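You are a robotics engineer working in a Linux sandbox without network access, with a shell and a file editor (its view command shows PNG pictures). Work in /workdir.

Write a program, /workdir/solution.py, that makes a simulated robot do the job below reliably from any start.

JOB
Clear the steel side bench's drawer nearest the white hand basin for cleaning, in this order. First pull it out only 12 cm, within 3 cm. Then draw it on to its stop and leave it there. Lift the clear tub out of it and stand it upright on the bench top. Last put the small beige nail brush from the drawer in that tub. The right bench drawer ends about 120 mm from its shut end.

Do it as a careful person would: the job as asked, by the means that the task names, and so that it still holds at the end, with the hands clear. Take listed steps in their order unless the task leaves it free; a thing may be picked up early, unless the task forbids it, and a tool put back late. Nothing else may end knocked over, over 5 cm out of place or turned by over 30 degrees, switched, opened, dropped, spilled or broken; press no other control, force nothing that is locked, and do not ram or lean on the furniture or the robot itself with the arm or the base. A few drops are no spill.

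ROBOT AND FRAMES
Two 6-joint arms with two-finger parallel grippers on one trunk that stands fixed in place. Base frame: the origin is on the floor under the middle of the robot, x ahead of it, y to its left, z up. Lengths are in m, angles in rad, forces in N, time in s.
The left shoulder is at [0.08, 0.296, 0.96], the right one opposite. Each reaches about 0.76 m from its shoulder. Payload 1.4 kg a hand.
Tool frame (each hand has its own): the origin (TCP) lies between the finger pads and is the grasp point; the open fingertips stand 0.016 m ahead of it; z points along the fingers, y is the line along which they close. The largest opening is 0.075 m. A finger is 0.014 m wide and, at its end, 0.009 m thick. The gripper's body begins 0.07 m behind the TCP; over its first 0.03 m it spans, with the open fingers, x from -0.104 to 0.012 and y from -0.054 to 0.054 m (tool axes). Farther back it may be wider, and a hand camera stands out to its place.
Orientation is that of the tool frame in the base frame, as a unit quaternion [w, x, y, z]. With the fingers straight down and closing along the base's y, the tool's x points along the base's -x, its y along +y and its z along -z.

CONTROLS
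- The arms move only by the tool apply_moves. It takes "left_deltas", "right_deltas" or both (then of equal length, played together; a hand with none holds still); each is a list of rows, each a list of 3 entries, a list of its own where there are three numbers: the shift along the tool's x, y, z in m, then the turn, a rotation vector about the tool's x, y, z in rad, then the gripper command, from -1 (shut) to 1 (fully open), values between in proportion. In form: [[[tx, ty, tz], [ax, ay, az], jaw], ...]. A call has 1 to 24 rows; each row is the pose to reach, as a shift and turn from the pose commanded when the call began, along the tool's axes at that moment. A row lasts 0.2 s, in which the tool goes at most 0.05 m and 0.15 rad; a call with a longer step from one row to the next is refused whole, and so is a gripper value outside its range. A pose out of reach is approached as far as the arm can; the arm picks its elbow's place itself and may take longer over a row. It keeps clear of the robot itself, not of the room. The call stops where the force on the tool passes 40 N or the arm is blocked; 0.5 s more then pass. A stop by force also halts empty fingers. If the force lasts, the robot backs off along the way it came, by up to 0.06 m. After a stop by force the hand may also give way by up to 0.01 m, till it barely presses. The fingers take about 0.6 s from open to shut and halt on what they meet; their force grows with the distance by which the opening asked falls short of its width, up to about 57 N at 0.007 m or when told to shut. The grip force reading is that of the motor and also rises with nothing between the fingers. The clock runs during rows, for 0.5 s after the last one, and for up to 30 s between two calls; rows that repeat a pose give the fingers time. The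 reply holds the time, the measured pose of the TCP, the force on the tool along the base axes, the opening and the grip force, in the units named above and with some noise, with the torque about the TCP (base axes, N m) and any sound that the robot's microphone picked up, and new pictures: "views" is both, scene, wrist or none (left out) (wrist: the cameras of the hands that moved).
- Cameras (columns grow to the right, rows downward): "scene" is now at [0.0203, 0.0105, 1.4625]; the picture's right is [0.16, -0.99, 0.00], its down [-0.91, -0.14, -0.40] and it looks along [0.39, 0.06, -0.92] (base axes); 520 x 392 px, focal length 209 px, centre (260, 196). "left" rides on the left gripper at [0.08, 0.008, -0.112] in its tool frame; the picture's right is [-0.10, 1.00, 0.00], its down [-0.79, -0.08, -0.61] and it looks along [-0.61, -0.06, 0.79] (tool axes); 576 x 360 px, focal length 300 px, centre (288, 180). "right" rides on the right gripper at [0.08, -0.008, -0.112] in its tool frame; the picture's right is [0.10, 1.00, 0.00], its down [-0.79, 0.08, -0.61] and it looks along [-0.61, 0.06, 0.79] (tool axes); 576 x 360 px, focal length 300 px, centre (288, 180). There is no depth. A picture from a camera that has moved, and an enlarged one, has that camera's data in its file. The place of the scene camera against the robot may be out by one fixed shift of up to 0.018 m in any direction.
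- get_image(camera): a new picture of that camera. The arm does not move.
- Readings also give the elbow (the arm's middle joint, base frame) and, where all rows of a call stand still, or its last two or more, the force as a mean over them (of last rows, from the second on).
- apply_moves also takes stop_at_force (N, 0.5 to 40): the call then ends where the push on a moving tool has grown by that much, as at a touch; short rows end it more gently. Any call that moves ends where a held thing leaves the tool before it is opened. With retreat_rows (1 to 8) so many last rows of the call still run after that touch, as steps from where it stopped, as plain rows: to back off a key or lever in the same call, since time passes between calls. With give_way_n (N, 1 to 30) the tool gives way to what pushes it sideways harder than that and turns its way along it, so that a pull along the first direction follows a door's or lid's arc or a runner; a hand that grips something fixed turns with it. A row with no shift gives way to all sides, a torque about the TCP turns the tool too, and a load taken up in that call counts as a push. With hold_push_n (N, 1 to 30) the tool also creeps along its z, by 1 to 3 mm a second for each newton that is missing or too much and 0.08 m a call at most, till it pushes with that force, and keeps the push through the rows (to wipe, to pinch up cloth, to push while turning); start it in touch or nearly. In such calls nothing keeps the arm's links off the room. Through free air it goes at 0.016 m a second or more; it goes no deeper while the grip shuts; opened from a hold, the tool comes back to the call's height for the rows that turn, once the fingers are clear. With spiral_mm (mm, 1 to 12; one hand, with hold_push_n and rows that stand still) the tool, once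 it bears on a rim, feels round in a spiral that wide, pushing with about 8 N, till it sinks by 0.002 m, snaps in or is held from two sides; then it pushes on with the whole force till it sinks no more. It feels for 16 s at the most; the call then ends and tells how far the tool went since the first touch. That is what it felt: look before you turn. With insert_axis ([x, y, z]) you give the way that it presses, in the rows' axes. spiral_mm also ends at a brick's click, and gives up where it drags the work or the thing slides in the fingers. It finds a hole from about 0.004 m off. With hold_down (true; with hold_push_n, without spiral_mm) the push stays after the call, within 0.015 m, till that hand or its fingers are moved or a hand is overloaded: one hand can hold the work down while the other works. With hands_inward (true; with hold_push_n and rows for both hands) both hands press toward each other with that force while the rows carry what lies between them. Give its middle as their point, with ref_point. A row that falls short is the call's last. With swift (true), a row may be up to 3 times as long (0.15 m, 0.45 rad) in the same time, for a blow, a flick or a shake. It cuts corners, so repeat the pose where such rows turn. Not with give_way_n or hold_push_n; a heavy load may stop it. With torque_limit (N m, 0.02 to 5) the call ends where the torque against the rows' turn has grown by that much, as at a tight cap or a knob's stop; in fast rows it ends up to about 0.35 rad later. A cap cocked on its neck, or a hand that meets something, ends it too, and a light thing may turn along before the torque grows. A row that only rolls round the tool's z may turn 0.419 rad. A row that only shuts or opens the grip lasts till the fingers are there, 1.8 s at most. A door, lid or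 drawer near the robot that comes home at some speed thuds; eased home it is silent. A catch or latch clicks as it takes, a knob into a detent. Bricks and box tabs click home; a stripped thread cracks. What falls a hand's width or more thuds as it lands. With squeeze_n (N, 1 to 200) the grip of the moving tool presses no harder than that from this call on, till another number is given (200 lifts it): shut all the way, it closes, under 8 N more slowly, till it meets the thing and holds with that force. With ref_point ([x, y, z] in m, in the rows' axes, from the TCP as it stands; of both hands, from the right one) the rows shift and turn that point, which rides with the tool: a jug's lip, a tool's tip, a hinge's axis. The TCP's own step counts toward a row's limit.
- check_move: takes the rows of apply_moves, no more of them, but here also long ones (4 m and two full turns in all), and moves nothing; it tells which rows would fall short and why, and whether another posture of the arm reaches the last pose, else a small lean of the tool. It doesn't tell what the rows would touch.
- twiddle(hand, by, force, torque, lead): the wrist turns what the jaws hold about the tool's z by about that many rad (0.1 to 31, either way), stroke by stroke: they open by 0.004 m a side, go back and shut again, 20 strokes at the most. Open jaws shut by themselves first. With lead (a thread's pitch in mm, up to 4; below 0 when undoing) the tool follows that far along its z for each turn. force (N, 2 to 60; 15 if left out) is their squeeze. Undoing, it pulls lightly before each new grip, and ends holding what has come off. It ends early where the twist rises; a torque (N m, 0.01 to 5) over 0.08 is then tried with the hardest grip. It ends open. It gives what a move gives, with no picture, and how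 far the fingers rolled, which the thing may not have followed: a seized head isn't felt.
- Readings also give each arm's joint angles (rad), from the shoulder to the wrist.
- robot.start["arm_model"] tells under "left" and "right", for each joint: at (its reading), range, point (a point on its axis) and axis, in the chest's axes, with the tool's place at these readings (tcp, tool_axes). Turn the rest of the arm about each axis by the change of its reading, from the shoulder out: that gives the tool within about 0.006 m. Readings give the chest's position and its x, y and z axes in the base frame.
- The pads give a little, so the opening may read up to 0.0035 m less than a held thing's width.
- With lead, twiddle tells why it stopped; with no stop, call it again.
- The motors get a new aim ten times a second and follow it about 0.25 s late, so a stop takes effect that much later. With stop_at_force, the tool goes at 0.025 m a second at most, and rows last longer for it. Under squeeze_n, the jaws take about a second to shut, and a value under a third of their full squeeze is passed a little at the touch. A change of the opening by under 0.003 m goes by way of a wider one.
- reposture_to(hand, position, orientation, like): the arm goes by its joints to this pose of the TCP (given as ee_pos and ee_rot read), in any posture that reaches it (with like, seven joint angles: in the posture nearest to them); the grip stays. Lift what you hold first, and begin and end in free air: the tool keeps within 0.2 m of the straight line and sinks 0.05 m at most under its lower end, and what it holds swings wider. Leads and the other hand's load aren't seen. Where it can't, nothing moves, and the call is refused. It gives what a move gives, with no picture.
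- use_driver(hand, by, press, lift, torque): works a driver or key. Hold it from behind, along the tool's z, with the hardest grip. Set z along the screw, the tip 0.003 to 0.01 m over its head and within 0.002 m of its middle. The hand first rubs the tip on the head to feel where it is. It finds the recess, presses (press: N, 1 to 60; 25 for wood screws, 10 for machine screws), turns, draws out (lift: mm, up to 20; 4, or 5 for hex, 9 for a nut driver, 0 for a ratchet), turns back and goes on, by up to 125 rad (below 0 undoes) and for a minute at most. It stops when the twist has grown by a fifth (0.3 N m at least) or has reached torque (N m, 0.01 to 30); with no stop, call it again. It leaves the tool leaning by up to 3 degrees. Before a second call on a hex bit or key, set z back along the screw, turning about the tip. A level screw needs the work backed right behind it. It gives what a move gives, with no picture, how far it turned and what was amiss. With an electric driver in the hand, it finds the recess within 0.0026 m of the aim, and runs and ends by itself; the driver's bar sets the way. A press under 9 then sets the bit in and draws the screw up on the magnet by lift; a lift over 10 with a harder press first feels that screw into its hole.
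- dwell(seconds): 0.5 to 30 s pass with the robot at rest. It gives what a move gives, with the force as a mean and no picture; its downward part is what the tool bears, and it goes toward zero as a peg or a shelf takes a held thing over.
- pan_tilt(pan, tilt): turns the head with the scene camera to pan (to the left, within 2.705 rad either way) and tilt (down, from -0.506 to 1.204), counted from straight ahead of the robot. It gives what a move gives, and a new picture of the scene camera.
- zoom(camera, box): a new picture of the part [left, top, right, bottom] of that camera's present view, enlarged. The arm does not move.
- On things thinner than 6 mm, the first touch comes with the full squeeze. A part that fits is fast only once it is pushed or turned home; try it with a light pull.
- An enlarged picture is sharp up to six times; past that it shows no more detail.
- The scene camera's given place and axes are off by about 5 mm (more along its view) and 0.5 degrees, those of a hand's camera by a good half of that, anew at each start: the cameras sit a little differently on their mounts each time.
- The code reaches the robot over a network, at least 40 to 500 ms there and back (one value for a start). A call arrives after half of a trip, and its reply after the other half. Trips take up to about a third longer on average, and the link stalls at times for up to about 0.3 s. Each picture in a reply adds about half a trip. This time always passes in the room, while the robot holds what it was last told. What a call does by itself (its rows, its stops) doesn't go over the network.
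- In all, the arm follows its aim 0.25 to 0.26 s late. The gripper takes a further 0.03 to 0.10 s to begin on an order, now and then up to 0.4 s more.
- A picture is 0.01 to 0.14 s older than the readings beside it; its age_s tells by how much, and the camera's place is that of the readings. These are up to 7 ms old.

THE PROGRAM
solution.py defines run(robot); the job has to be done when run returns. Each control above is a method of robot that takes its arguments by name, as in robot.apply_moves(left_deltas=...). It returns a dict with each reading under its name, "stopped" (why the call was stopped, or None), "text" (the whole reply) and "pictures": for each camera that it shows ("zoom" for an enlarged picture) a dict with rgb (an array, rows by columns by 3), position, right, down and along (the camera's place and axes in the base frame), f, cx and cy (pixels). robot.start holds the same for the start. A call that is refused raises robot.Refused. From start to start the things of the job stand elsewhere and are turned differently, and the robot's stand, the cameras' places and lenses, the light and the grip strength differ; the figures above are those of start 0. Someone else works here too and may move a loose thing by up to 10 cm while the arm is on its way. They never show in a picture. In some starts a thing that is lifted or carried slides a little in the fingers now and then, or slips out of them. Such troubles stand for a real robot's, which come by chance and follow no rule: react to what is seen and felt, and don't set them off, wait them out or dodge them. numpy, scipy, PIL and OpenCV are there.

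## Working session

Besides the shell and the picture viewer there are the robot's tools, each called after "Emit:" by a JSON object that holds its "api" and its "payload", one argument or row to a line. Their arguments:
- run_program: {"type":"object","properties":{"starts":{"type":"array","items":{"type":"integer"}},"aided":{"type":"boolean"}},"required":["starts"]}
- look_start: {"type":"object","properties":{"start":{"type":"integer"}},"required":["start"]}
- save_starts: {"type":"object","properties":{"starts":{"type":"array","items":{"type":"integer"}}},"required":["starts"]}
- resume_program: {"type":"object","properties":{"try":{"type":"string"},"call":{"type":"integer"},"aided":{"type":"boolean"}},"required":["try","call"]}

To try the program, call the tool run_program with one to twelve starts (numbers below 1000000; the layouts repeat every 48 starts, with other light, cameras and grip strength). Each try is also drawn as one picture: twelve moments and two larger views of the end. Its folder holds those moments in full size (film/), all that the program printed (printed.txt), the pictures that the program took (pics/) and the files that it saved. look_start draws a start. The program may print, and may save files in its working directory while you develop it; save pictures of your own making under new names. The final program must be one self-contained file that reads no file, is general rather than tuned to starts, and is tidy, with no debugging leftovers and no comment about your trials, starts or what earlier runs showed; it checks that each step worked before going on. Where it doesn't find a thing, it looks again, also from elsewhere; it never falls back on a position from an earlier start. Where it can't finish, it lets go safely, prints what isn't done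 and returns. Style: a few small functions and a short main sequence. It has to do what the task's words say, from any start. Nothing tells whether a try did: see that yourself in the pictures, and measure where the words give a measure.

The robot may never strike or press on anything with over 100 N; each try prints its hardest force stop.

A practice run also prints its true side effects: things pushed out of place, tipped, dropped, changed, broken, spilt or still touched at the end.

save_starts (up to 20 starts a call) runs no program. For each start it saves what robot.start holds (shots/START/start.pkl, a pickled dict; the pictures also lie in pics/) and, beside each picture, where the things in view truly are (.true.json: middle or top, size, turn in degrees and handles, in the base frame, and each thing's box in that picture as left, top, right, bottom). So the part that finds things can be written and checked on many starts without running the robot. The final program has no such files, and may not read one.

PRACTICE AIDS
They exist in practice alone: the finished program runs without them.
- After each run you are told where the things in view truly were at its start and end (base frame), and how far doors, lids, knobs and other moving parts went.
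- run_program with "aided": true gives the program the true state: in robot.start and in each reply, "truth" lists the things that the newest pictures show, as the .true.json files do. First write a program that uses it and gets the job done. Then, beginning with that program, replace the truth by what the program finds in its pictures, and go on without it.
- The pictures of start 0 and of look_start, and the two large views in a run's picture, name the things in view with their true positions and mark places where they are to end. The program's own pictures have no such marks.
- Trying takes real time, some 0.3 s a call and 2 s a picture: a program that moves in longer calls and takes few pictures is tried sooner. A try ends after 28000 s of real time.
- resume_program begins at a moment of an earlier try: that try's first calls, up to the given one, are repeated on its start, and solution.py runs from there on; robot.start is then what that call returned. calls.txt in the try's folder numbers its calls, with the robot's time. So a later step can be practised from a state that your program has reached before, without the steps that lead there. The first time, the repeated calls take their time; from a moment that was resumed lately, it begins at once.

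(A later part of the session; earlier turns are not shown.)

View /workdir/view/a.png

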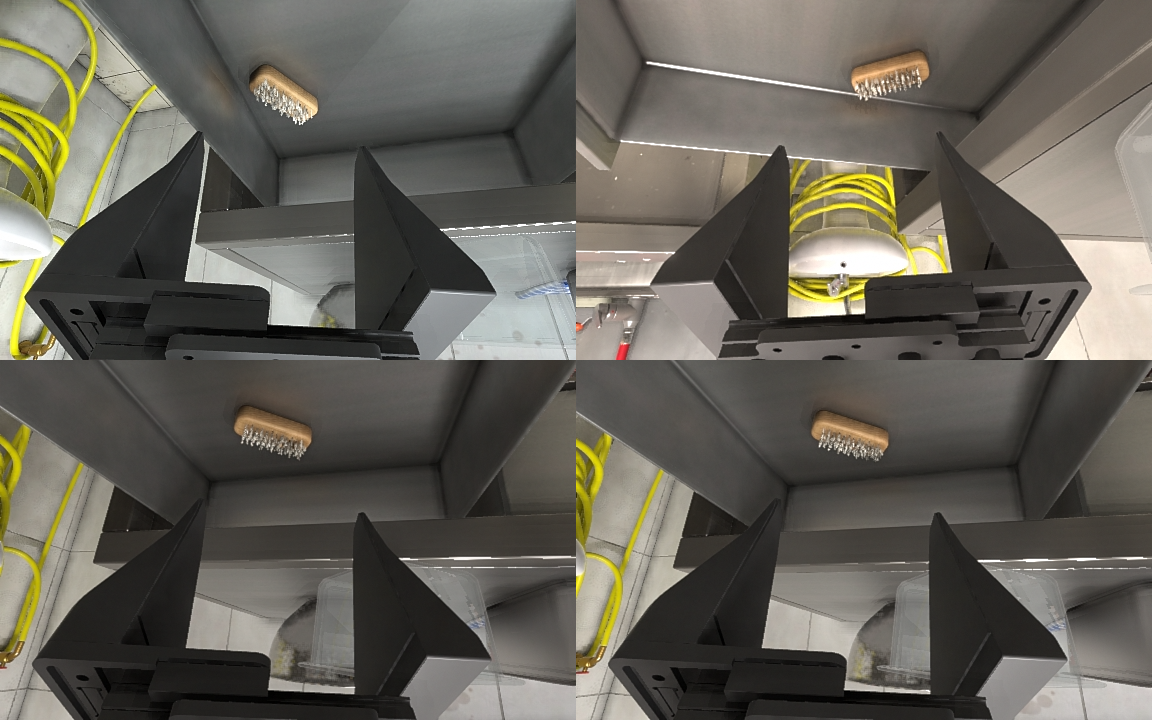

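```bash
cd /workdir; md5sum solution.py dev/final_a.py; ls; ls src src_v4 dev; wc -l solution.py src/*.py; diff -r src src_v4 | head -300
```

```text
50ea197327bdbc7991c0e8c0071880f8  solution.py
50ea197327bdbc7991c0e8c0071880f8  dev/final_a.py
__pycache__
dev
pics
runs
shots
solution.py
src
src_v1
src_v2
src_v3
src_v4
start0
view
dev:
ba.py
ba2.py
ba3.py
ba4.py
ba5.py
bs.py
bset.py
bt.py
bt2.py
build.sh
common.py
d.sh
debug.py
dr.py
drop.py
drop2.py
drop3.py
e1.py
e2.py
e3.py
e4.py
e5.py
ed.py
ends.py
ev.py
final_a.py
first.py
g.py
g2.py
held.py
kn.py
lags.py
land.py
lib0.py
lib1.py
lm.py
ly.pkl
ly.py
ly2.py
ly3.py
ly4.py
ly5.py
ly6.py
lyp.pkl
mont.py
reach.py
rear.py
rear2.py
regs.py
s.sh
src.py
summ.py
t1.py
t10.py
t11.py
t12.py
t13.py
t14.py
t2.py
t3.py
t4.py
t5.py
t6.py
t7.py
t8.py
t9.py
tips.py
tr.py
tv.py
tv2.py
vp.py
wv.py

src:
a_base.py
b_chain.py
c_find.py
d_arm.py
e_plan.py
f_steps.py

src_v4:
a_base.py
b_chain.py
c_find.py
d_arm.py
e_plan.py
f_steps.py
  1284 solution.py
   355 src/a_base.py
    55 src/b_chain.py
   140 src/c_find.py
   276 src/d_arm.py
   240 src/e_plan.py
   239 src/f_steps.py
  2589 total
diff -r src/a_base.py src_v4/a_base.py
19c19
< FIRST_PULL, TRAVEL, DEPTH = 0.12, 0.36, 0.46
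---
> FIRST_PULL, TRAVEL = 0.12, 0.36
diff -r src/c_find.py src_v4/c_find.py
76c76
<     """How near each cell's colour is to pale wood, 0 to 1, allowing for the camera's colour cast and for glare."""
---
>     """How near each cell's colour is to pale wood, 0 to 1, allowing for the camera's colour cast."""
79,88c79
<     warm = (red - green > 0.12 * (red - blue)) | ((colours[..., 0] > 240) & (colours[..., 2] > 120))
<     return (np.clip((red - blue - 0.05) / 0.08, 0, 1) * (green > blue) * warm).astype(np.float32)
< 
< 
< def brushiness(colours, seen):
<     """Wood, and the speckle of bristles right beside it, 0 to 1."""
<     wood, grey = woodiness(colours, seen), np.log(colours.mean(2) + 10)
<     peaks, pits = (cv2.morphologyEx(grey, kind, np.ones((3, 3))) for kind in (cv2.MORPH_CLOSE, cv2.MORPH_OPEN))
<     speckle = np.clip((cv2.medianBlur(peaks - pits, 5) - 0.05) / 0.05, 0, 1)
<     return np.maximum(wood, speckle * cv2.dilate(cv2.erode(wood, np.ones((3, 3))), np.ones((25, 25))))
---
>     return np.clip((red - blue - 0.05) / 0.08, 0, 1) * (green > blue) * (red - green > 0.12 * (red - blue))
92c83
<     """The brush on this floor, on its bristles, side or back: the score and the pose of its foot."""
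---
>     """The brush on this floor, by its wooden back: the score and the pose of its foot."""
95,96c86,87
<     layers = edge_layers(cv2.GaussianBlur(brushiness(colours, seen), (0, 0), 1.0), seen, 0.08)
<     score, back = fit_outline(points, layers, *outline(BRUSH, 0.012, 8))
---
>     wood = cv2.GaussianBlur(woodiness(colours, seen).astype(np.float32), (0, 0), 1.0)
>     score, back = fit_outline(points, edge_layers(wood, seen, 0.08), *outline(BRUSH, 0.012, 8))
diff -r src/d_arm.py src_v4/d_arm.py
46,48c46,47
<                  ((-0.47, -0.006, 0.74), (-0.34, 1, 0.76)), ((END + 0.2, -2, 0), (2, 2, 2))]
<         case, hollow = ((-2, FACE, 0), (END, 1, TOP - 0.02)), ((-0.186, -1, 0.674), (0.186, face + DEPTH, APRON))
<         gaps = [box_gap(points, *box) for box in boxes] + [np.maximum(box_gap(points, *case), -box_gap(points, *hollow))]
---
>                  ((-2, FACE, 0), (END, 1, TOP - 0.02)), ((-0.47, -0.006, 0.74), (-0.34, 1, 0.76)), ((END + 0.2, -2, 0), (2, 2, 2))]
>         gaps = [box_gap(points, *box) for box in boxes]
129,133c128
<         try:
<             self._glide(self._reading_at(target), 0.01)
<         except Failed:
<             require(self.width > 0.001, "the load slipped from the fingers")
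<             self._glide(self._reading_at(target), 0.01)
---
>         self._glide(self._reading_at(target), 0.01)
diff -r src/e_plan.py src_v4/e_plan.py
22,24c22
<     """A pose behind and above a grasp, and out from under the bench top."""
<     above = grasp.back(0.06) + 0.05 * UP
<     return above + np.minimum(EDGE - 0.03 - above.place[..., 1:2], 0) * (grasp.place[..., 2:] < APRON) * V
---
>     return grasp.back(0.06) + 0.05 * UP
206,207c204,205
<     def touch(yaw, tilt, lean, along):
<         return Pose(stack(along, 0, BRUSH_HEIGHT + 0.008 * (1 + lean ** 2)), pointing(yaw, tilt, lean)).back(0.016)
---
>     def touch(yaw, tilt, lean):
>         return Pose((0, 0, BRUSH_HEIGHT + 0.008), pointing(yaw, tilt, lean)).back(0.016)
209,212c207,209
<     def cost(arm, yaw, tilt, lean, along):
<         over, balls = brush @ touch(yaw, tilt, lean, along), hand_balls(DRAG_OPENING)
<         return (way_cost(arm, hover(over), over, 4, balls) + arm.cost(over + shift, balls)
<                 + tilt ** 2 + lean ** 2 + 1000 * along ** 2)
---
>     def cost(arm, yaw, tilt, lean):
>         over, balls = brush @ touch(yaw, tilt, lean), hand_balls(DRAG_OPENING)
>         return way_cost(arm, hover(over), over, 4, balls) + arm.cost(over + shift, balls) + 2 * (tilt ** 2 + lean ** 2)
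214c211
<     plan = best_of(arms, cost, [(-np.pi, np.pi), (-0.9, 1.1), (-1.2, 1.2), (-0.03, 0.03)], 3000)
---
>     plan = best_of(arms, cost, [(-np.pi, np.pi), (-0.6, 0.8), (-0.5, 0.5)])
226d222
<         rear = brush.points(BRUSH_CORE)[:, 1].max() + (hover(held).place - held.place)[..., 1]
228d223
<                 + shortfall(EDGE - 0.019 - rear, 0.02) * in_drawer
231d225
<     in_drawer = brush.place[2] < WALL
236,238c230,231
<     if best.cost > limit and in_drawer and norm(inward) > 0.015:
<         with suppress(Failed):
<             return *safe(plan_drag(arms, brush, inward), "drag the brush"), DRAG_OPENING, inward
---
>     if best.cost > limit and brush.place[2] < WALL and norm(inward) > 0.015:
>         return *safe(plan_drag(arms, brush, inward), "drag the brush"), DRAG_OPENING, inward
```

```bash
cd /workdir; cat src/a_base.py src/b_chain.py src/c_find.py
```

```text
"""Open the side bench's right drawer in two pulls, stand its tub on the bench, put its nail brush in the tub.

Places are given in the bench's frame: u along its front to the right, v into it, z up from the floor,
with the origin under the handle of the shut drawer. Every picture is first matched to the bench's
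edges, which corrects the camera's pose and, for a hand's camera, the pose that the arm reports.
"""
from collections import namedtuple
from contextlib import suppress

import cv2
import numpy as np
from scipy.spatial.transform import Rotation

U, V, UP = np.eye(3)
RANDOM = np.random.default_rng(0)

TOP, APRON, EDGE, FACE, END = 0.860, 0.820, 0.012, 0.035, 0.239
HANDLE, FLOOR, WALL, PANEL = 0.747, 0.682, 0.785, 0.816
FIRST_PULL, TRAVEL, DEPTH = 0.12, 0.36, 0.46
TUB = np.array([0.088, 0.081])
TUB_HEIGHT, TUB_CORNER, FLANGE, DRAFT, LYING = 0.100, 0.035, 0.014, 0.010, 1.36
BRUSH = np.array([0.0475, 0.018])
BRUSH_HEIGHT = 0.034


class Failed(Exception):
    """A step that could not be completed."""


def require(condition, complaint):
    if not condition:
        raise Failed(complaint)


# ---------------------------------------------------------------- geometry

def norm(x):
    return np.linalg.norm(x, axis=-1)


def unit(x):
    return x / np.maximum(norm(x), 1e-9)[..., None]


def dot(a, b):
    return (a * b).sum(-1)


def turn(vector):
    vector = np.asarray(vector, float)
    return Rotation.from_rotvec(vector.reshape(-1, 3)).as_matrix().reshape(vector.shape + (3,))


def turn_of(matrix):
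    return Rotation.from_matrix(matrix.reshape(-1, 3, 3)).as_rotvec().reshape(matrix.shape[:-1])


def about(axis, angle):
    return turn(np.multiply.outer(angle, axis))


def apply(matrix, vector):
    return (matrix @ np.asarray(vector)[..., None])[..., 0]


def stack(*columns):
    return np.stack(np.broadcast_arrays(*columns), -1)


def grid(*axes):
    return np.stack(np.meshgrid(*axes, indexing="ij"), -1).reshape(-1, len(axes))


def wrap(angle, period=2 * np.pi):
    return (angle + period / 2) % period - period / 2


class Pose:
    """A place and axes, or a batch of them."""

    def __init__(self, place=(0, 0, 0), axes=np.eye(3)):
        self.place, self.axes = np.asarray(place, float), axes

    def __matmul__(self, other):
        return Pose(self.place + apply(self.axes, other.place), self.axes @ other.axes)

    def __add__(self, shift):
        return Pose(self.place + shift, self.axes)

    def __getitem__(self, index):
        return Pose(self.place[index], self.axes[index])

    def inverse(self):
        axes = self.axes.swapaxes(-1, -2)
        return Pose(-apply(axes, self.place), axes)

    def back(self, distance):
        return self + -distance * self.axes[..., 2]

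    def points(self, local):
        return self.place[..., None, :] + local @ self.axes.swapaxes(-1, -2)

    def offset(self, other):
        """The shift and the turn that lead to the other pose."""
        return other.place - self.place, turn_of(other.axes @ self.axes.swapaxes(-1, -2))

    def moved(self, shift, twist):
        return Pose(self.place + shift, turn(twist) @ self.axes)

    def line(self, other, parts):
        """Poses at these fractions of the straight way to the other pose."""
        shift, twist = np.broadcast_arrays(*self.offset(other))
        return self.moved(np.multiply.outer(parts, shift), np.multiply.outer(parts, twist))


def outline(half, corner, count):
    """Points and outward normals round a rectangle with rounded corners."""
    quarter = [(half[0], y, 0.0) for y in np.linspace(0, half[1] - corner, count)[:-1]]
    for angle in np.linspace(0, np.pi / 2, count):
        quarter.append((*(half - corner + corner * np.array([np.cos(angle), np.sin(angle)])), angle))
    quarter += [(x, half[1], np.pi / 2) for x in np.linspace(half[0] - corner, 0, count)[1:]]
    x, y, angle = np.array(quarter).T
    flips = grid([1, -1], [1, -1], [0])[:, None]
    return (stack(x, y, 0) * flips).reshape(-1, 3), (stack(np.cos(angle), np.sin(angle), 0) * flips).reshape(-1, 3)


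def search(cost, ranges, count=2000):
    """The least cost for parameters within these ranges, and those parameters."""
    low, high = np.array(ranges, float).T
    tried = RANDOM.uniform(low, high, (count, len(low)))
    for spread in (0.15, 0.1, 0.06, 0.035, 0.02, 0.01):
        best = tried[np.argsort(cost(*tried.T))[:25]]
        near = np.repeat(best, count // 100, 0)
        tried = np.r_[best, np.clip(near + RANDOM.normal(size=near.shape) * spread * (high - low), low, high)]
    costs = cost(*tried.T)
    return costs.min(), tried[costs.argmin()]


RIM = outline(TUB, TUB_CORNER, 4)[0] + TUB_HEIGHT * UP
SHELL = np.r_[outline(TUB - FLANGE, 0.028, 4)[0] + TUB_HEIGHT * UP, outline(TUB - FLANGE - DRAFT, 0.028, 4)[0]]


# ---------------------------------------------------------------- pictures and the bench's edges

class View:
    """A picture with its camera's place and axes."""

    def __init__(self, picture, frame=Pose()):
        self.rgb = np.ascontiguousarray(picture["rgb"])
        self.focal, self.centre = picture["f"], np.array([picture["cx"], picture["cy"]]) - 0.5
        axes = Rotation.from_matrix(stack(picture["right"], picture["down"], picture["along"])).as_matrix()
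        self.place, self.axes = (np.array(picture["position"]) - frame.place) @ frame.axes, frame.axes.T @ axes
        self.seen = np.ones(self.rgb.shape[:2], np.uint8)

    def pixel(self, points):
        local = (points - self.place) @ self.axes
        return self.centre + self.focal * local[..., :2] / np.maximum(local[..., 2:], 1e-3)

    def ray(self, pixels):
        flat = (pixels - self.centre) / self.focal
        return unit(stack(flat[..., 0], flat[..., 1], 1.0) @ self.axes.T)

    def hide(self, centres, radii):
        """Marks what lies behind these balls as unseen."""
        depths = (centres - self.place) @ self.axes[:, 2]
        for pixel, radius, depth in zip(self.pixel(centres), radii, depths):
            if depth > 0.03:
                cv2.circle(self.seen, pixel.astype(int).tolist(), int(self.focal * radius / depth), 0, -1)

    def segments(self, shortest):
        """The rays through both ends of each straight edge, and the edges' lengths in pixels."""
        grey = cv2.createCLAHE(3.0, (4, 4)).apply(cv2.cvtColor(self.rgb, cv2.COLOR_RGB2GRAY))
        found = cv2.createLineSegmentDetector().detect(grey)[0]
        ends = np.zeros((0, 2, 2)) if found is None else found.reshape(-1, 2, 2).astype(float)
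        lengths = norm(ends[:, 0] - ends[:, 1])
        column, row = np.clip(ends.mean(1), 0, np.array(grey.shape[::-1]) - 1).astype(int).T
        keep = (lengths > shortest) & (self.seen[row, column] > 0)
        return self.ray(ends[keep]), lengths[keep]

    def plan(self, low, high, z, cell):
        """The picture redrawn on the level plane at z: cell centres, colours, and which cells were seen."""
        u, v = np.meshgrid(np.arange(low[0], high[0], cell), np.arange(low[1], high[1], cell))
        points = stack(u, v, z)
        pixels = self.pixel(points).astype(np.float32)
        blur = 0.4 * cell * self.focal / norm(points.mean((0, 1)) - self.place)
        colours = cv2.remap(cv2.GaussianBlur(self.rgb, (0, 0), max(blur, 0.4)), pixels, None, cv2.INTER_LINEAR)
        return points, colours.astype(np.float32), cv2.remap(self.seen, pixels, None, cv2.INTER_NEAREST) > 0


def solids(out):
    """The bench and its drawer as boxes: the top, the case, then the drawer's front, floor and two sides."""
    face = FACE - out
    return np.array([[(-2, EDGE, APRON), (END, 0.63, TOP)], [(-2, FACE, 0.653), (-0.2, 0.63, TOP)],
                     [(-0.2, face, 0.663), (0.2, face + 0.011, PANEL)], [(-0.186, face, 0.674), (0.186, 0.63, FLOOR)],
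                     [(-0.186, face, 0.674), (-0.178, 0.63, WALL)], [(0.178, face, 0.674), (0.186, 0.63, WALL)]])


def in_sight(eye, points, out):
    """Which points the bench and its drawer do not hide from a place."""
    sight, clear = points - eye + 1e-9, np.ones(points.shape[:-1], bool)
    for low, high in solids(out):
        first, second = (low + 0.002 - eye) / sight, (high - 0.002 - eye) / sight
        enters, leaves = np.minimum(first, second).max(-1), np.maximum(first, second).min(-1)
        clear &= (enters > leaves) | (enters > 1 - 0.004 / norm(sight)) | (leaves < 0)
    return clear


def front_edges(eye, out):
    """The edges of the drawer's front and handle."""
    face, bar = FACE - out, np.array([0, -out, HANDLE])
    edges = [[(-0.2, face, 0.663), (0.2, face, 0.663)]] + [[(u, face, 0.663), (u, face, PANEL)] for u in (-0.199, 0.199)]
    edges += [[(-0.2, v, PANEL), (0.2, v, PANEL)] for v in (face, face + 0.011) if out > 0.05]
    return edges + [[bar + side - 0.055 * U, bar + side + 0.055 * U]
                    for side in np.outer([-0.005, 0.005], unit(np.cross(U, bar - eye)))]


def visible_edges(eye, out):
    """The parts of the bench's and the drawer's straight edges that show from a place."""
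    edges = [[(-0.9, v, z), (END, v, z)] for v, z in ((EDGE, TOP), (EDGE, APRON), (0.033, 0.653))]
    edges += [[(u, v, 0.25), (u, v, z)] for u, v, z in ((END, EDGE, APRON), (0.2, 0.014, APRON), (0.2, 0.054, 0.64))]
    edges += [[(-0.6, FACE, 0.663), (-0.2, FACE, 0.663)], [(-0.205, FACE, 0.663), (-0.205, FACE, PANEL)],
              [(-0.9, 0.041, TOP), (0.208, 0.041, TOP)], [(0.208, 0.041, TOP), (0.208, 0.62, TOP)], [(END, EDGE, TOP), (END, 0.62, TOP)]]
    if out > 0.05:
        back = FACE + 0.016 - out
        edges += [[(side * u, back, z), (side * u, 0.1, z)] for u, z in ((0.183, WALL), (0.178, FLOOR), (0.184, 0.674)) for side in (-1, 1)]
        edges += [[(-0.178, back, z), (0.178, back, z)] for z in (FLOOR, WALL)]
        edges += [[(u, back, FLOOR), (u, back, WALL)] for u in (-0.178, 0.178)]
    lines = np.linspace(*np.array(edges + front_edges(eye, out)).swapaxes(0, 1), 40, axis=1)
    return np.array([line[shows][[0, -1]] for line, shows in zip(lines, in_sight(eye, lines, out)) if shows.sum() > 5])


def agreement(rays, edges, places, angle, metres):
    """How well each segment lies on each edge, seen from each camera place: (places, edges, segments), 0 to 1."""
    first, last = (unit(edges[:, end] - places[:, None]).astype(np.float32) for end in (0, 1))
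    rays = rays.astype(np.float32)
    normals, middles = unit(np.cross(first, last)), rays.mean(1).T
    within = (np.cross(normals, first) @ middles > 0) & (np.cross(last, normals) @ middles > 0)
    off = np.maximum(np.abs(normals @ rays[:, 0].T), np.abs(normals @ rays[:, 1].T))
    slack = angle + metres / norm(np.cross(edges[:, 0] - places.mean(0), unit(edges[:, 1] - edges[:, 0])))
    return within * np.maximum(0, 1 - (off / slack[:, None].astype(np.float32)) ** 2)


def support(rays, lengths, edges, places, angle, metres):
    """How much of the edges the picture shows from each camera place."""
    square = np.abs(unit(np.cross(rays[:, 0], rays[:, 1]))).min(1) < 0.04
    parts = np.array_split(places, 1 + len(places) // 500)
    covered = np.concatenate([agreement(rays[square], edges, part, angle, metres) @ lengths[square] for part in parts])
    return np.sqrt(covered).sum(1)


def squareness(rays, lengths, turns):
    """How much of the segments runs along the frame's axes after each of these turns of the camera."""
    off = np.abs(unit(np.cross(rays[:, 0], rays[:, 1])) @ turn(-turns))
    off = np.minimum(np.minimum(off[..., 0], off[..., 1]), off[..., 2])
    return np.maximum(0, 1 - (off / 0.025) ** 2) @ lengths


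def lever(axes, pivots, point):
    """The shift of a point and the turn that come of small turns about these axes and of a shift."""
    return np.block([[np.cross(axes, point - pivots).T, np.eye(3)], [axes.T, np.zeros((3, 3))]])


class Match:
    """One picture's segments against the edges; the camera's error acts on its pose through a lever matrix."""

    def __init__(self, view, edges, effect):
        self.view, self.edges, self.shift, self.twist = view, edges, effect[:3], effect[3:]
        self.rays, self.lengths = view.segments(25)

    def solve(self, prior, spread):
        """The best error near a prior one: its support in the picture, the error and its covariance."""
        if len(self.rays) < 6:
            return 0.0, prior, spread
        steps = grid(*[np.linspace(-3, 3, 15)] * 3)
        steps = steps[norm(steps) < 3.3]
        tried = prior + steps @ self._span(self.twist, spread)
        error = tried[squareness(self.rays, self.lengths, tried @ self.twist.T).argmax()]
        for _ in range(4):
            error, left = self._refine(error, prior, spread, [self._directions])
        tried = error + steps @ self._span(self.shift, left)
        error = tried[(self._support(error, tried, 0.0035) - 1.5 * dot(steps, steps)).argmax()]
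        for _ in range(5):
            error, left = self._refine(error, prior, spread, [self._directions, self._offsets])
        return self._support(error, error[None], 0.0015)[0], error, left

    @staticmethod
    def _span(effect, spread):
        return np.linalg.solve(np.linalg.cholesky(effect @ spread @ effect.T), effect @ spread)

    def _turned(self, error):
        return self.rays @ turn(self.twist @ error).T

    def _support(self, error, tried, metres):
        places = self.view.place + tried @ self.shift.T
        return support(self._turned(error), self.lengths, self.edges, places, 2 / self.view.focal, metres)

    def _refine(self, error, prior, spread, terms):
        off, slope, weight = (np.concatenate(part) for part in zip(*(term(error) for term in terms)))
        left = np.linalg.inv(np.linalg.inv(spread) + slope.T @ (slope * weight[:, None]))
        return error - left @ (slope.T @ (weight * off) + np.linalg.solve(spread, error - prior)), left

    def _directions(self, error):
        rays = self._turned(error)
        normals = unit(np.cross(rays[:, 0], rays[:, 1]))
        along = np.eye(3)[np.abs(normals).argmin(1)]
        off = dot(normals, along)
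        return off, np.cross(normals, along) @ self.twist, (self.lengths / 0.8 / (1 + (off / 0.008) ** 2)) ** 2

    def _offsets(self, error):
        rays, place = self._turned(error), self.view.place + self.shift @ error
        fit = agreement(rays, self.edges, place[None], 3 / self.view.focal, 0.0025)[0]
        edge, segment = np.nonzero((fit > 0) & (fit == fit.max(0)))
        direction, middle = unit(self.edges[edge, 1] - self.edges[edge, 0]), unit(rays[segment].mean(1))
        normals = np.cross(self.edges[edge, 0] - place, direction)
        sight = middle * (norm(normals) / norm(np.cross(middle, direction)))[:, None]
        normals, share = unit(normals), fit[edge, segment] * self.lengths[segment]
        weight = share / (60 + np.bincount(edge, share, len(self.edges))[edge]) / 0.0015 ** 2
        return dot(normals, sight), normals @ self.shift + np.cross(sight, normals) @ self.twist, weight


class Correction:
    """Running estimate of a camera's error: small turns about given axes, then a shift."""

    def __init__(self, degrees, metres, drift):
        self.first = np.diag(np.square(np.r_[np.radians(degrees), [metres] * 3]))
        self.drift = drift ** 2 * self.first
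        self.error, self.spread = np.zeros(len(self.first)), self.first

    def register(self, view, axes, pivots, out):
        """Moves the view's camera to where the edges fit, and returns how much of them the picture shows."""
        match = Match(view, visible_edges(view.place, out), lever(axes, pivots, view.place))
        held, afresh = match.solve(self.error, self.spread + self.drift), match.solve(0 * self.error, self.first)
        shown, error, spread = afresh if afresh[0] > max(1.15 * held[0], 95) else held
        if shown > 25:
            self.error, self.spread = error, spread
        view.place, view.axes = view.place + match.shift @ self.error, turn(match.twist @ self.error) @ view.axes
        return shown


def bench_in(view):
    """How well the picture shows the bench with its drawer shut, and the bench's frame in the view's frame."""
    rays, lengths = view.segments(15)
    if len(rays) < 6:
        return 0.0, Pose()
    yaws = np.radians(np.arange(0, 90, 0.5))
    yaw = yaws[squareness(rays, lengths, stack(0, 0, yaws)).argmax()]
    best = 0.0, Pose()
    for axes in about(UP, -yaw + np.arange(4) * np.pi / 2):
        places = grid(np.arange(-1.1, 0.4, 0.008), np.arange(-0.9, -0.25, 0.008), [view.place[2]])
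        places = places[unit(HANDLE * UP - places) @ (view.axes[:, 2] @ axes) > 0.7]
        if len(places):
            score = support(rays @ axes, lengths, visible_edges(places.mean(0), 0.0), places, 0.012, 0.0)
            if score.max() > best[0]:
                best = score.max(), Pose(view.place - axes @ places[score.argmax()], axes)
    return best


# ---------------------------------------------------------------- kinematics

class Chain:
    """One arm's six joints, in the bench's frame: a turret, three pitch joints, the wrist's yaw and its roll."""

    def __init__(self, model, chest):
        self.live = [i for i, axis in enumerate(model["axis"]) if any(axis)]
        self.at, self.limits = np.array(model["at"])[self.live], np.array(model["range"])[self.live]
        self.axes = apply(chest.axes, unit(np.array(model["axis"])[self.live]))
        self.pivots = chest.points(np.array(model["point"])[self.live])
        self.tool = chest @ Pose(model["tcp"], Rotation.from_matrix(np.array(model["tool_axes"]).T).as_matrix())
        side, ahead, fingers = self.axes[1], np.cross(self.axes[1], UP), self.tool.axes[:, 2]
        wrist = self.pivots[5] + self.axes[5] * dot(self.pivots[4] - self.pivots[5], self.axes[5])
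        self.wrist = (wrist - self.tool.place) @ self.tool.axes
        self.shoulder = np.array([dot(self.pivots[1] - self.pivots[0], ahead), self.pivots[1, 2]])
        self.links = norm(np.cross(np.diff([*self.pivots[1:4], wrist], axis=0), side))
        self.signs = np.sign([self.axes[0, 2], 1, 1, 1, np.cross(self.axes[4], fingers) @ side, self.axes[5] @ fingers])
        self.zero = self._angles(self.tool.place, self.tool.axes)[0]

    def forward(self, joints):
        """The tool's pose, and each joint's axis and pivot."""
        link, axes, pivots = Pose(), [], []
        for i, (axis, pivot) in enumerate(zip(self.axes, self.pivots)):
            axes.append(link.axes @ axis)
            pivots.append(link.place + link.axes @ pivot)
            step = about(axis, joints[..., i] - self.at[i])
            link = link @ Pose(pivot - step @ pivot, step)
        return link @ self.tool, np.stack(np.broadcast_arrays(*axes)), np.stack(np.broadcast_arrays(*pivots))

    def inverse(self, pose):
        """The joint angles for a pose, the reach to spare in metres, and points along the arm."""
        angles, spare, bones = self._angles(pose.place, pose.axes)
        middle = self.limits.mean(1)
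        return middle + wrap(self.at + self.signs * (angles - self.zero) - middle), spare, bones

    def _angles(self, place, axes):
        upper, fore, hand = self.links
        wrist = place + axes @ self.wrist
        ahead = unit((wrist - self.pivots[0]) * [1, 1, 0])
        side, fingers = np.cross(UP, ahead), axes[..., 2]
        yaw = np.arcsin(np.clip(dot(fingers, side), -1, 1))
        link = unit(fingers - np.sin(yaw)[..., None] * side)
        level = np.cos(yaw)[..., None] * side - np.sin(yaw)[..., None] * link
        shoulder = self.pivots[0] * [1, 1, 0] + self.shoulder[0] * ahead + self.shoulder[1] * UP
        chord = wrist - hand * link - shoulder
        span = norm(chord)
        bend = np.arccos(np.clip((span ** 2 - upper ** 2 - fore ** 2) / (2 * upper * fore), -1, 1))
        lift = np.arctan2(dot(chord, ahead), chord[..., 2]) - np.arctan2(fore * np.sin(bend), upper + fore * np.cos(bend))
        pitch = np.arctan2(dot(link, ahead), link[..., 2]) - lift - bend
        roll = np.arctan2(dot(axes[..., 0], level), dot(axes[..., 1], level))
        elbow = shoulder + upper * (np.sin(lift)[..., None] * ahead + np.cos(lift)[..., None] * UP)
        bones = np.stack([wrist, *(elbow + part * (shoulder + chord - elbow) for part in (1, 0.75, 0.5, 0.25, 0))], -2)
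        return stack(np.arctan2(ahead[..., 1], ahead[..., 0]), lift, bend, pitch, yaw, roll), upper + fore - span, bones


# ---------------------------------------------------------------- finding the things

def edge_layers(image, seen, contrast, blur=1.0):
    """For each cell, the way in which the image brightens, shortened below this contrast, and whether it was seen."""
    seen = cv2.erode(seen.astype(np.float32), np.ones((5, 5)))
    slopes = np.dstack(np.gradient(cv2.GaussianBlur(image, (0, 0), blur))[::-1])
    return np.dstack([slopes * (seen / (contrast + norm(slopes)))[..., None], seen])


def fit_outline(points, layers, contour, normals):
    """Slides and turns a contour over a plan: how well its seen part lies on edges, and its pose there."""
    cell, best = points[0, 1, 0] - points[0, 0, 0], (-1.0, Pose())
    reach, inset = int(norm(contour).max() / cell) + 2, int(0.8 * norm(contour).min() / cell)
    inner = np.s_[inset:-inset, inset:-inset]
    for axes in about(UP, np.radians(np.arange(0, 180, 3))):
        kernel = np.zeros((2 * reach + 1, 2 * reach + 1, 3), np.float32)
        column, row, _ = (np.rint(contour @ axes.T / cell).astype(int) + reach).T
        np.add.at(kernel, (row, column), (UP - normals @ axes.T) / len(contour))
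        along_u, along_v, share = (cv2.filter2D(layers[..., i], -1, kernel[..., i], borderType=cv2.BORDER_CONSTANT) for i in range(3))
        score = ((along_u + along_v) / np.sqrt(np.maximum(share, 0.4)))[inner]
        if score.max() > best[0]:
            best = score.max(), Pose(points[inner].reshape(-1, 3)[score.argmax()], axes)
    return best


def level_plan(view, floor, height):
    """The plan of the open drawer or of the bench top's right part, at a height above its floor."""
    low, high = ((-0.185, -0.315), (0.185, 0.12)) if floor < WALL else ((-0.3, -0.05), (0.26, 0.45))
    points, colours, seen = view.plan(low, high, floor + height, 0.002)
    return points, colours, seen & in_sight(view.place, points, TRAVEL)


def tub_in(view, floor):
    """The upright tub on this floor, by its pale flange: the score and the pose of its foot."""
    height = TUB_HEIGHT - 0.004
    points, colours, seen = level_plan(view, floor, height)
    outer, normals = outline(TUB, TUB_CORNER, 14)
    layers = edge_layers(np.log(colours.mean(2) + 10), seen, 0.02)
    score, rim = fit_outline(points, layers, np.r_[outer, outer - FLANGE * normals], np.r_[normals, -normals])
    return score, rim + -height * UP


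def trace_round(pixels, layers):
    """Lengths round the convex outline of each set of pixels: on edges that brighten inward, seen, and in all."""
    pixels, compass = pixels.astype(np.float32), about(UP, np.arange(24) * np.pi / 12)[:, :2, 0].astype(np.float32)
    corners = np.take_along_axis(pixels, (pixels @ compass.T).argmax(-2)[..., None], -2)
    sides = np.roll(corners, -1, -2) - corners
    right, down, seen = np.mean([cv2.remap(layers, corners + part * sides, None, cv2.INTER_LINEAR).T
                                 for part in (0.1, 0.3, 0.5, 0.7, 0.9)], 0)
    x, y = sides.T
    return np.sum([x * down - y * right, seen * np.hypot(x, y), np.hypot(x, y)], 1)


def tilted_tub_in(views):
    """The tub leaning or lying in the drawer, by the outlines of its flange and body in several pictures: score and pose."""
    layers = [sum(edge_layers(np.log(view.rgb.mean(2) + 10), view.seen, contrast, blur) * share
                  for contrast, blur, share in ((0.008, 1.5, 0.7), (0.007, 5, 0.3))) for view in views]

    def pose(u, v, heading, roll, tilt):
        axes = about(UP, heading) @ about(U, tilt) @ about(UP, roll - heading * np.cos(tilt))
        return Pose(stack(u, v, FLOOR - (axes[..., 2, :] @ np.r_[RIM, SHELL].T).min(-1)), axes)

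    def cost(*values):
        parts = [pose(*values).points(part) for part in (RIM, SHELL)]
        fit, seen, length = sum(trace_round(view.pixel(part), layer) for view, layer in zip(views, layers) for part in parts)
        return 0.04 * (values[-1] < LYING) - fit / np.sqrt(length * np.maximum(seen, 0.4 * length))

    least, values = min((search(cost, [(-0.17, 0.17), (-0.3, 0.05), (-3.3, 3.3), (-0.2, 3.3), tilts], 30000)
                         for tilts in ((0, 0.6), (LYING, LYING))), key=lambda entry: entry[0])
    return -least, pose(*values)


def woodiness(colours, seen):
    """How near each cell's colour is to pale wood, 0 to 1, allowing for the camera's colour cast and for glare."""
    balanced = (colours + 5) / np.median(colours[seen] + 5, 0) if seen.any() else colours + 5
    red, green, blue = np.moveaxis(balanced / balanced.sum(2, keepdims=True), 2, 0)
    warm = (red - green > 0.12 * (red - blue)) | ((colours[..., 0] > 240) & (colours[..., 2] > 120))
    return (np.clip((red - blue - 0.05) / 0.08, 0, 1) * (green > blue) * warm).astype(np.float32)


def brushiness(colours, seen):
    """Wood, and the speckle of bristles right beside it, 0 to 1."""
    wood, grey = woodiness(colours, seen), np.log(colours.mean(2) + 10)
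    peaks, pits = (cv2.morphologyEx(grey, kind, np.ones((3, 3))) for kind in (cv2.MORPH_CLOSE, cv2.MORPH_OPEN))
    speckle = np.clip((cv2.medianBlur(peaks - pits, 5) - 0.05) / 0.05, 0, 1)
    return np.maximum(wood, speckle * cv2.dilate(cv2.erode(wood, np.ones((3, 3))), np.ones((25, 25))))


def brush_in(view, floor):
    """The brush on this floor, on its bristles, side or back: the score and the pose of its foot."""
    height = BRUSH_HEIGHT - 0.004
    points, colours, seen = level_plan(view, floor, height)
    layers = edge_layers(cv2.GaussianBlur(brushiness(colours, seen), (0, 0), 1.0), seen, 0.08)
    score, back = fit_outline(points, layers, *outline(BRUSH, 0.012, 8))
    return score, back + -height * UP


def drawer_in(view):
    """How well the picture shows the front of the drawer standing out, and how far it does."""
    rays, lengths = view.segments(25)
    outs = np.arange(0.052, TRAVEL + 0.02, 0.002)
    fronts = np.array(front_edges(view.place, TRAVEL))
    shown = support(rays, lengths, fronts, view.place - np.outer(TRAVEL - outs, V), 2.5 / view.focal, 0.0)
    return shown.max(), outs[shown.argmax()]


class Clutter:
    """What stands on the bench top: everything there that is not plain steel."""

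    CELL, LOW, HIGH, HEIGHT = 0.004, (-0.62, -0.1), (0.36, 0.62), 0.10

    def __init__(self, view):
        points, colours, seen = view.plan(self.LOW, self.HIGH, TOP, self.CELL)
        smooth = cv2.GaussianBlur(np.log(colours + 10), (0, 0), 1.0)
        rough = np.hypot(*np.gradient(smooth, axis=(0, 1))).max(2) > 0.018
        sheet = (points[..., 1] > 0.056) & (points[..., 0] < 0.19)
        plain = cv2.morphologyEx((sheet & seen & ~rough).astype(np.uint8), cv2.MORPH_OPEN, self._disc(0.02))
        labels = cv2.connectedComponents(plain)[1]
        main = np.bincount(labels[(points[..., 0] > -0.2) & (points[..., 1] < 0.25)], minlength=2)[1:].argmax() + 1
        covered = cv2.morphologyEx((sheet & (labels != main)).astype(np.uint8), cv2.MORPH_OPEN, self._disc(0.008))
        scales = (view.place[2] - TOP) / (view.place[2] - TOP - np.linspace(0, self.HEIGHT, 12))
        tall = cv2.dilate(covered, self._disc(0.03)) & self._scaled(covered, view.place, scales[-1])
        behind = np.max([self._scaled(tall, view.place, 1 / scale) for scale in scales], 0)
        self.taken = tall | (covered & (1 - cv2.dilate(behind, self._disc(0.008))))
        self.room = self.CELL * (cv2.distanceTransform(1 - self.taken, cv2.DIST_L2, 5)
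                                 - cv2.distanceTransform(self.taken, cv2.DIST_L2, 5))

    def _disc(self, radius):
        return cv2.getStructuringElement(cv2.MORPH_ELLIPSE, (2 * round(radius / self.CELL) + 1,) * 2)

    def _scaled(self, mask, eye, scale):
        column, row = (1 - scale) * (eye[:2] - self.LOW) / self.CELL
        return cv2.warpAffine(mask, np.array([[scale, 0, column], [0, scale, row]]), mask.shape[::-1],
                              flags=cv2.INTER_NEAREST | cv2.WARP_INVERSE_MAP)

    def gap(self, points):
        cells = np.clip((points[..., :2] - self.LOW) / self.CELL, 0, np.array(self.room.shape[::-1]) - 1).astype(int)
        return np.maximum(self.room[cells[..., 1], cells[..., 0]], points[..., 2] - TOP - self.HEIGHT - 0.01)
```

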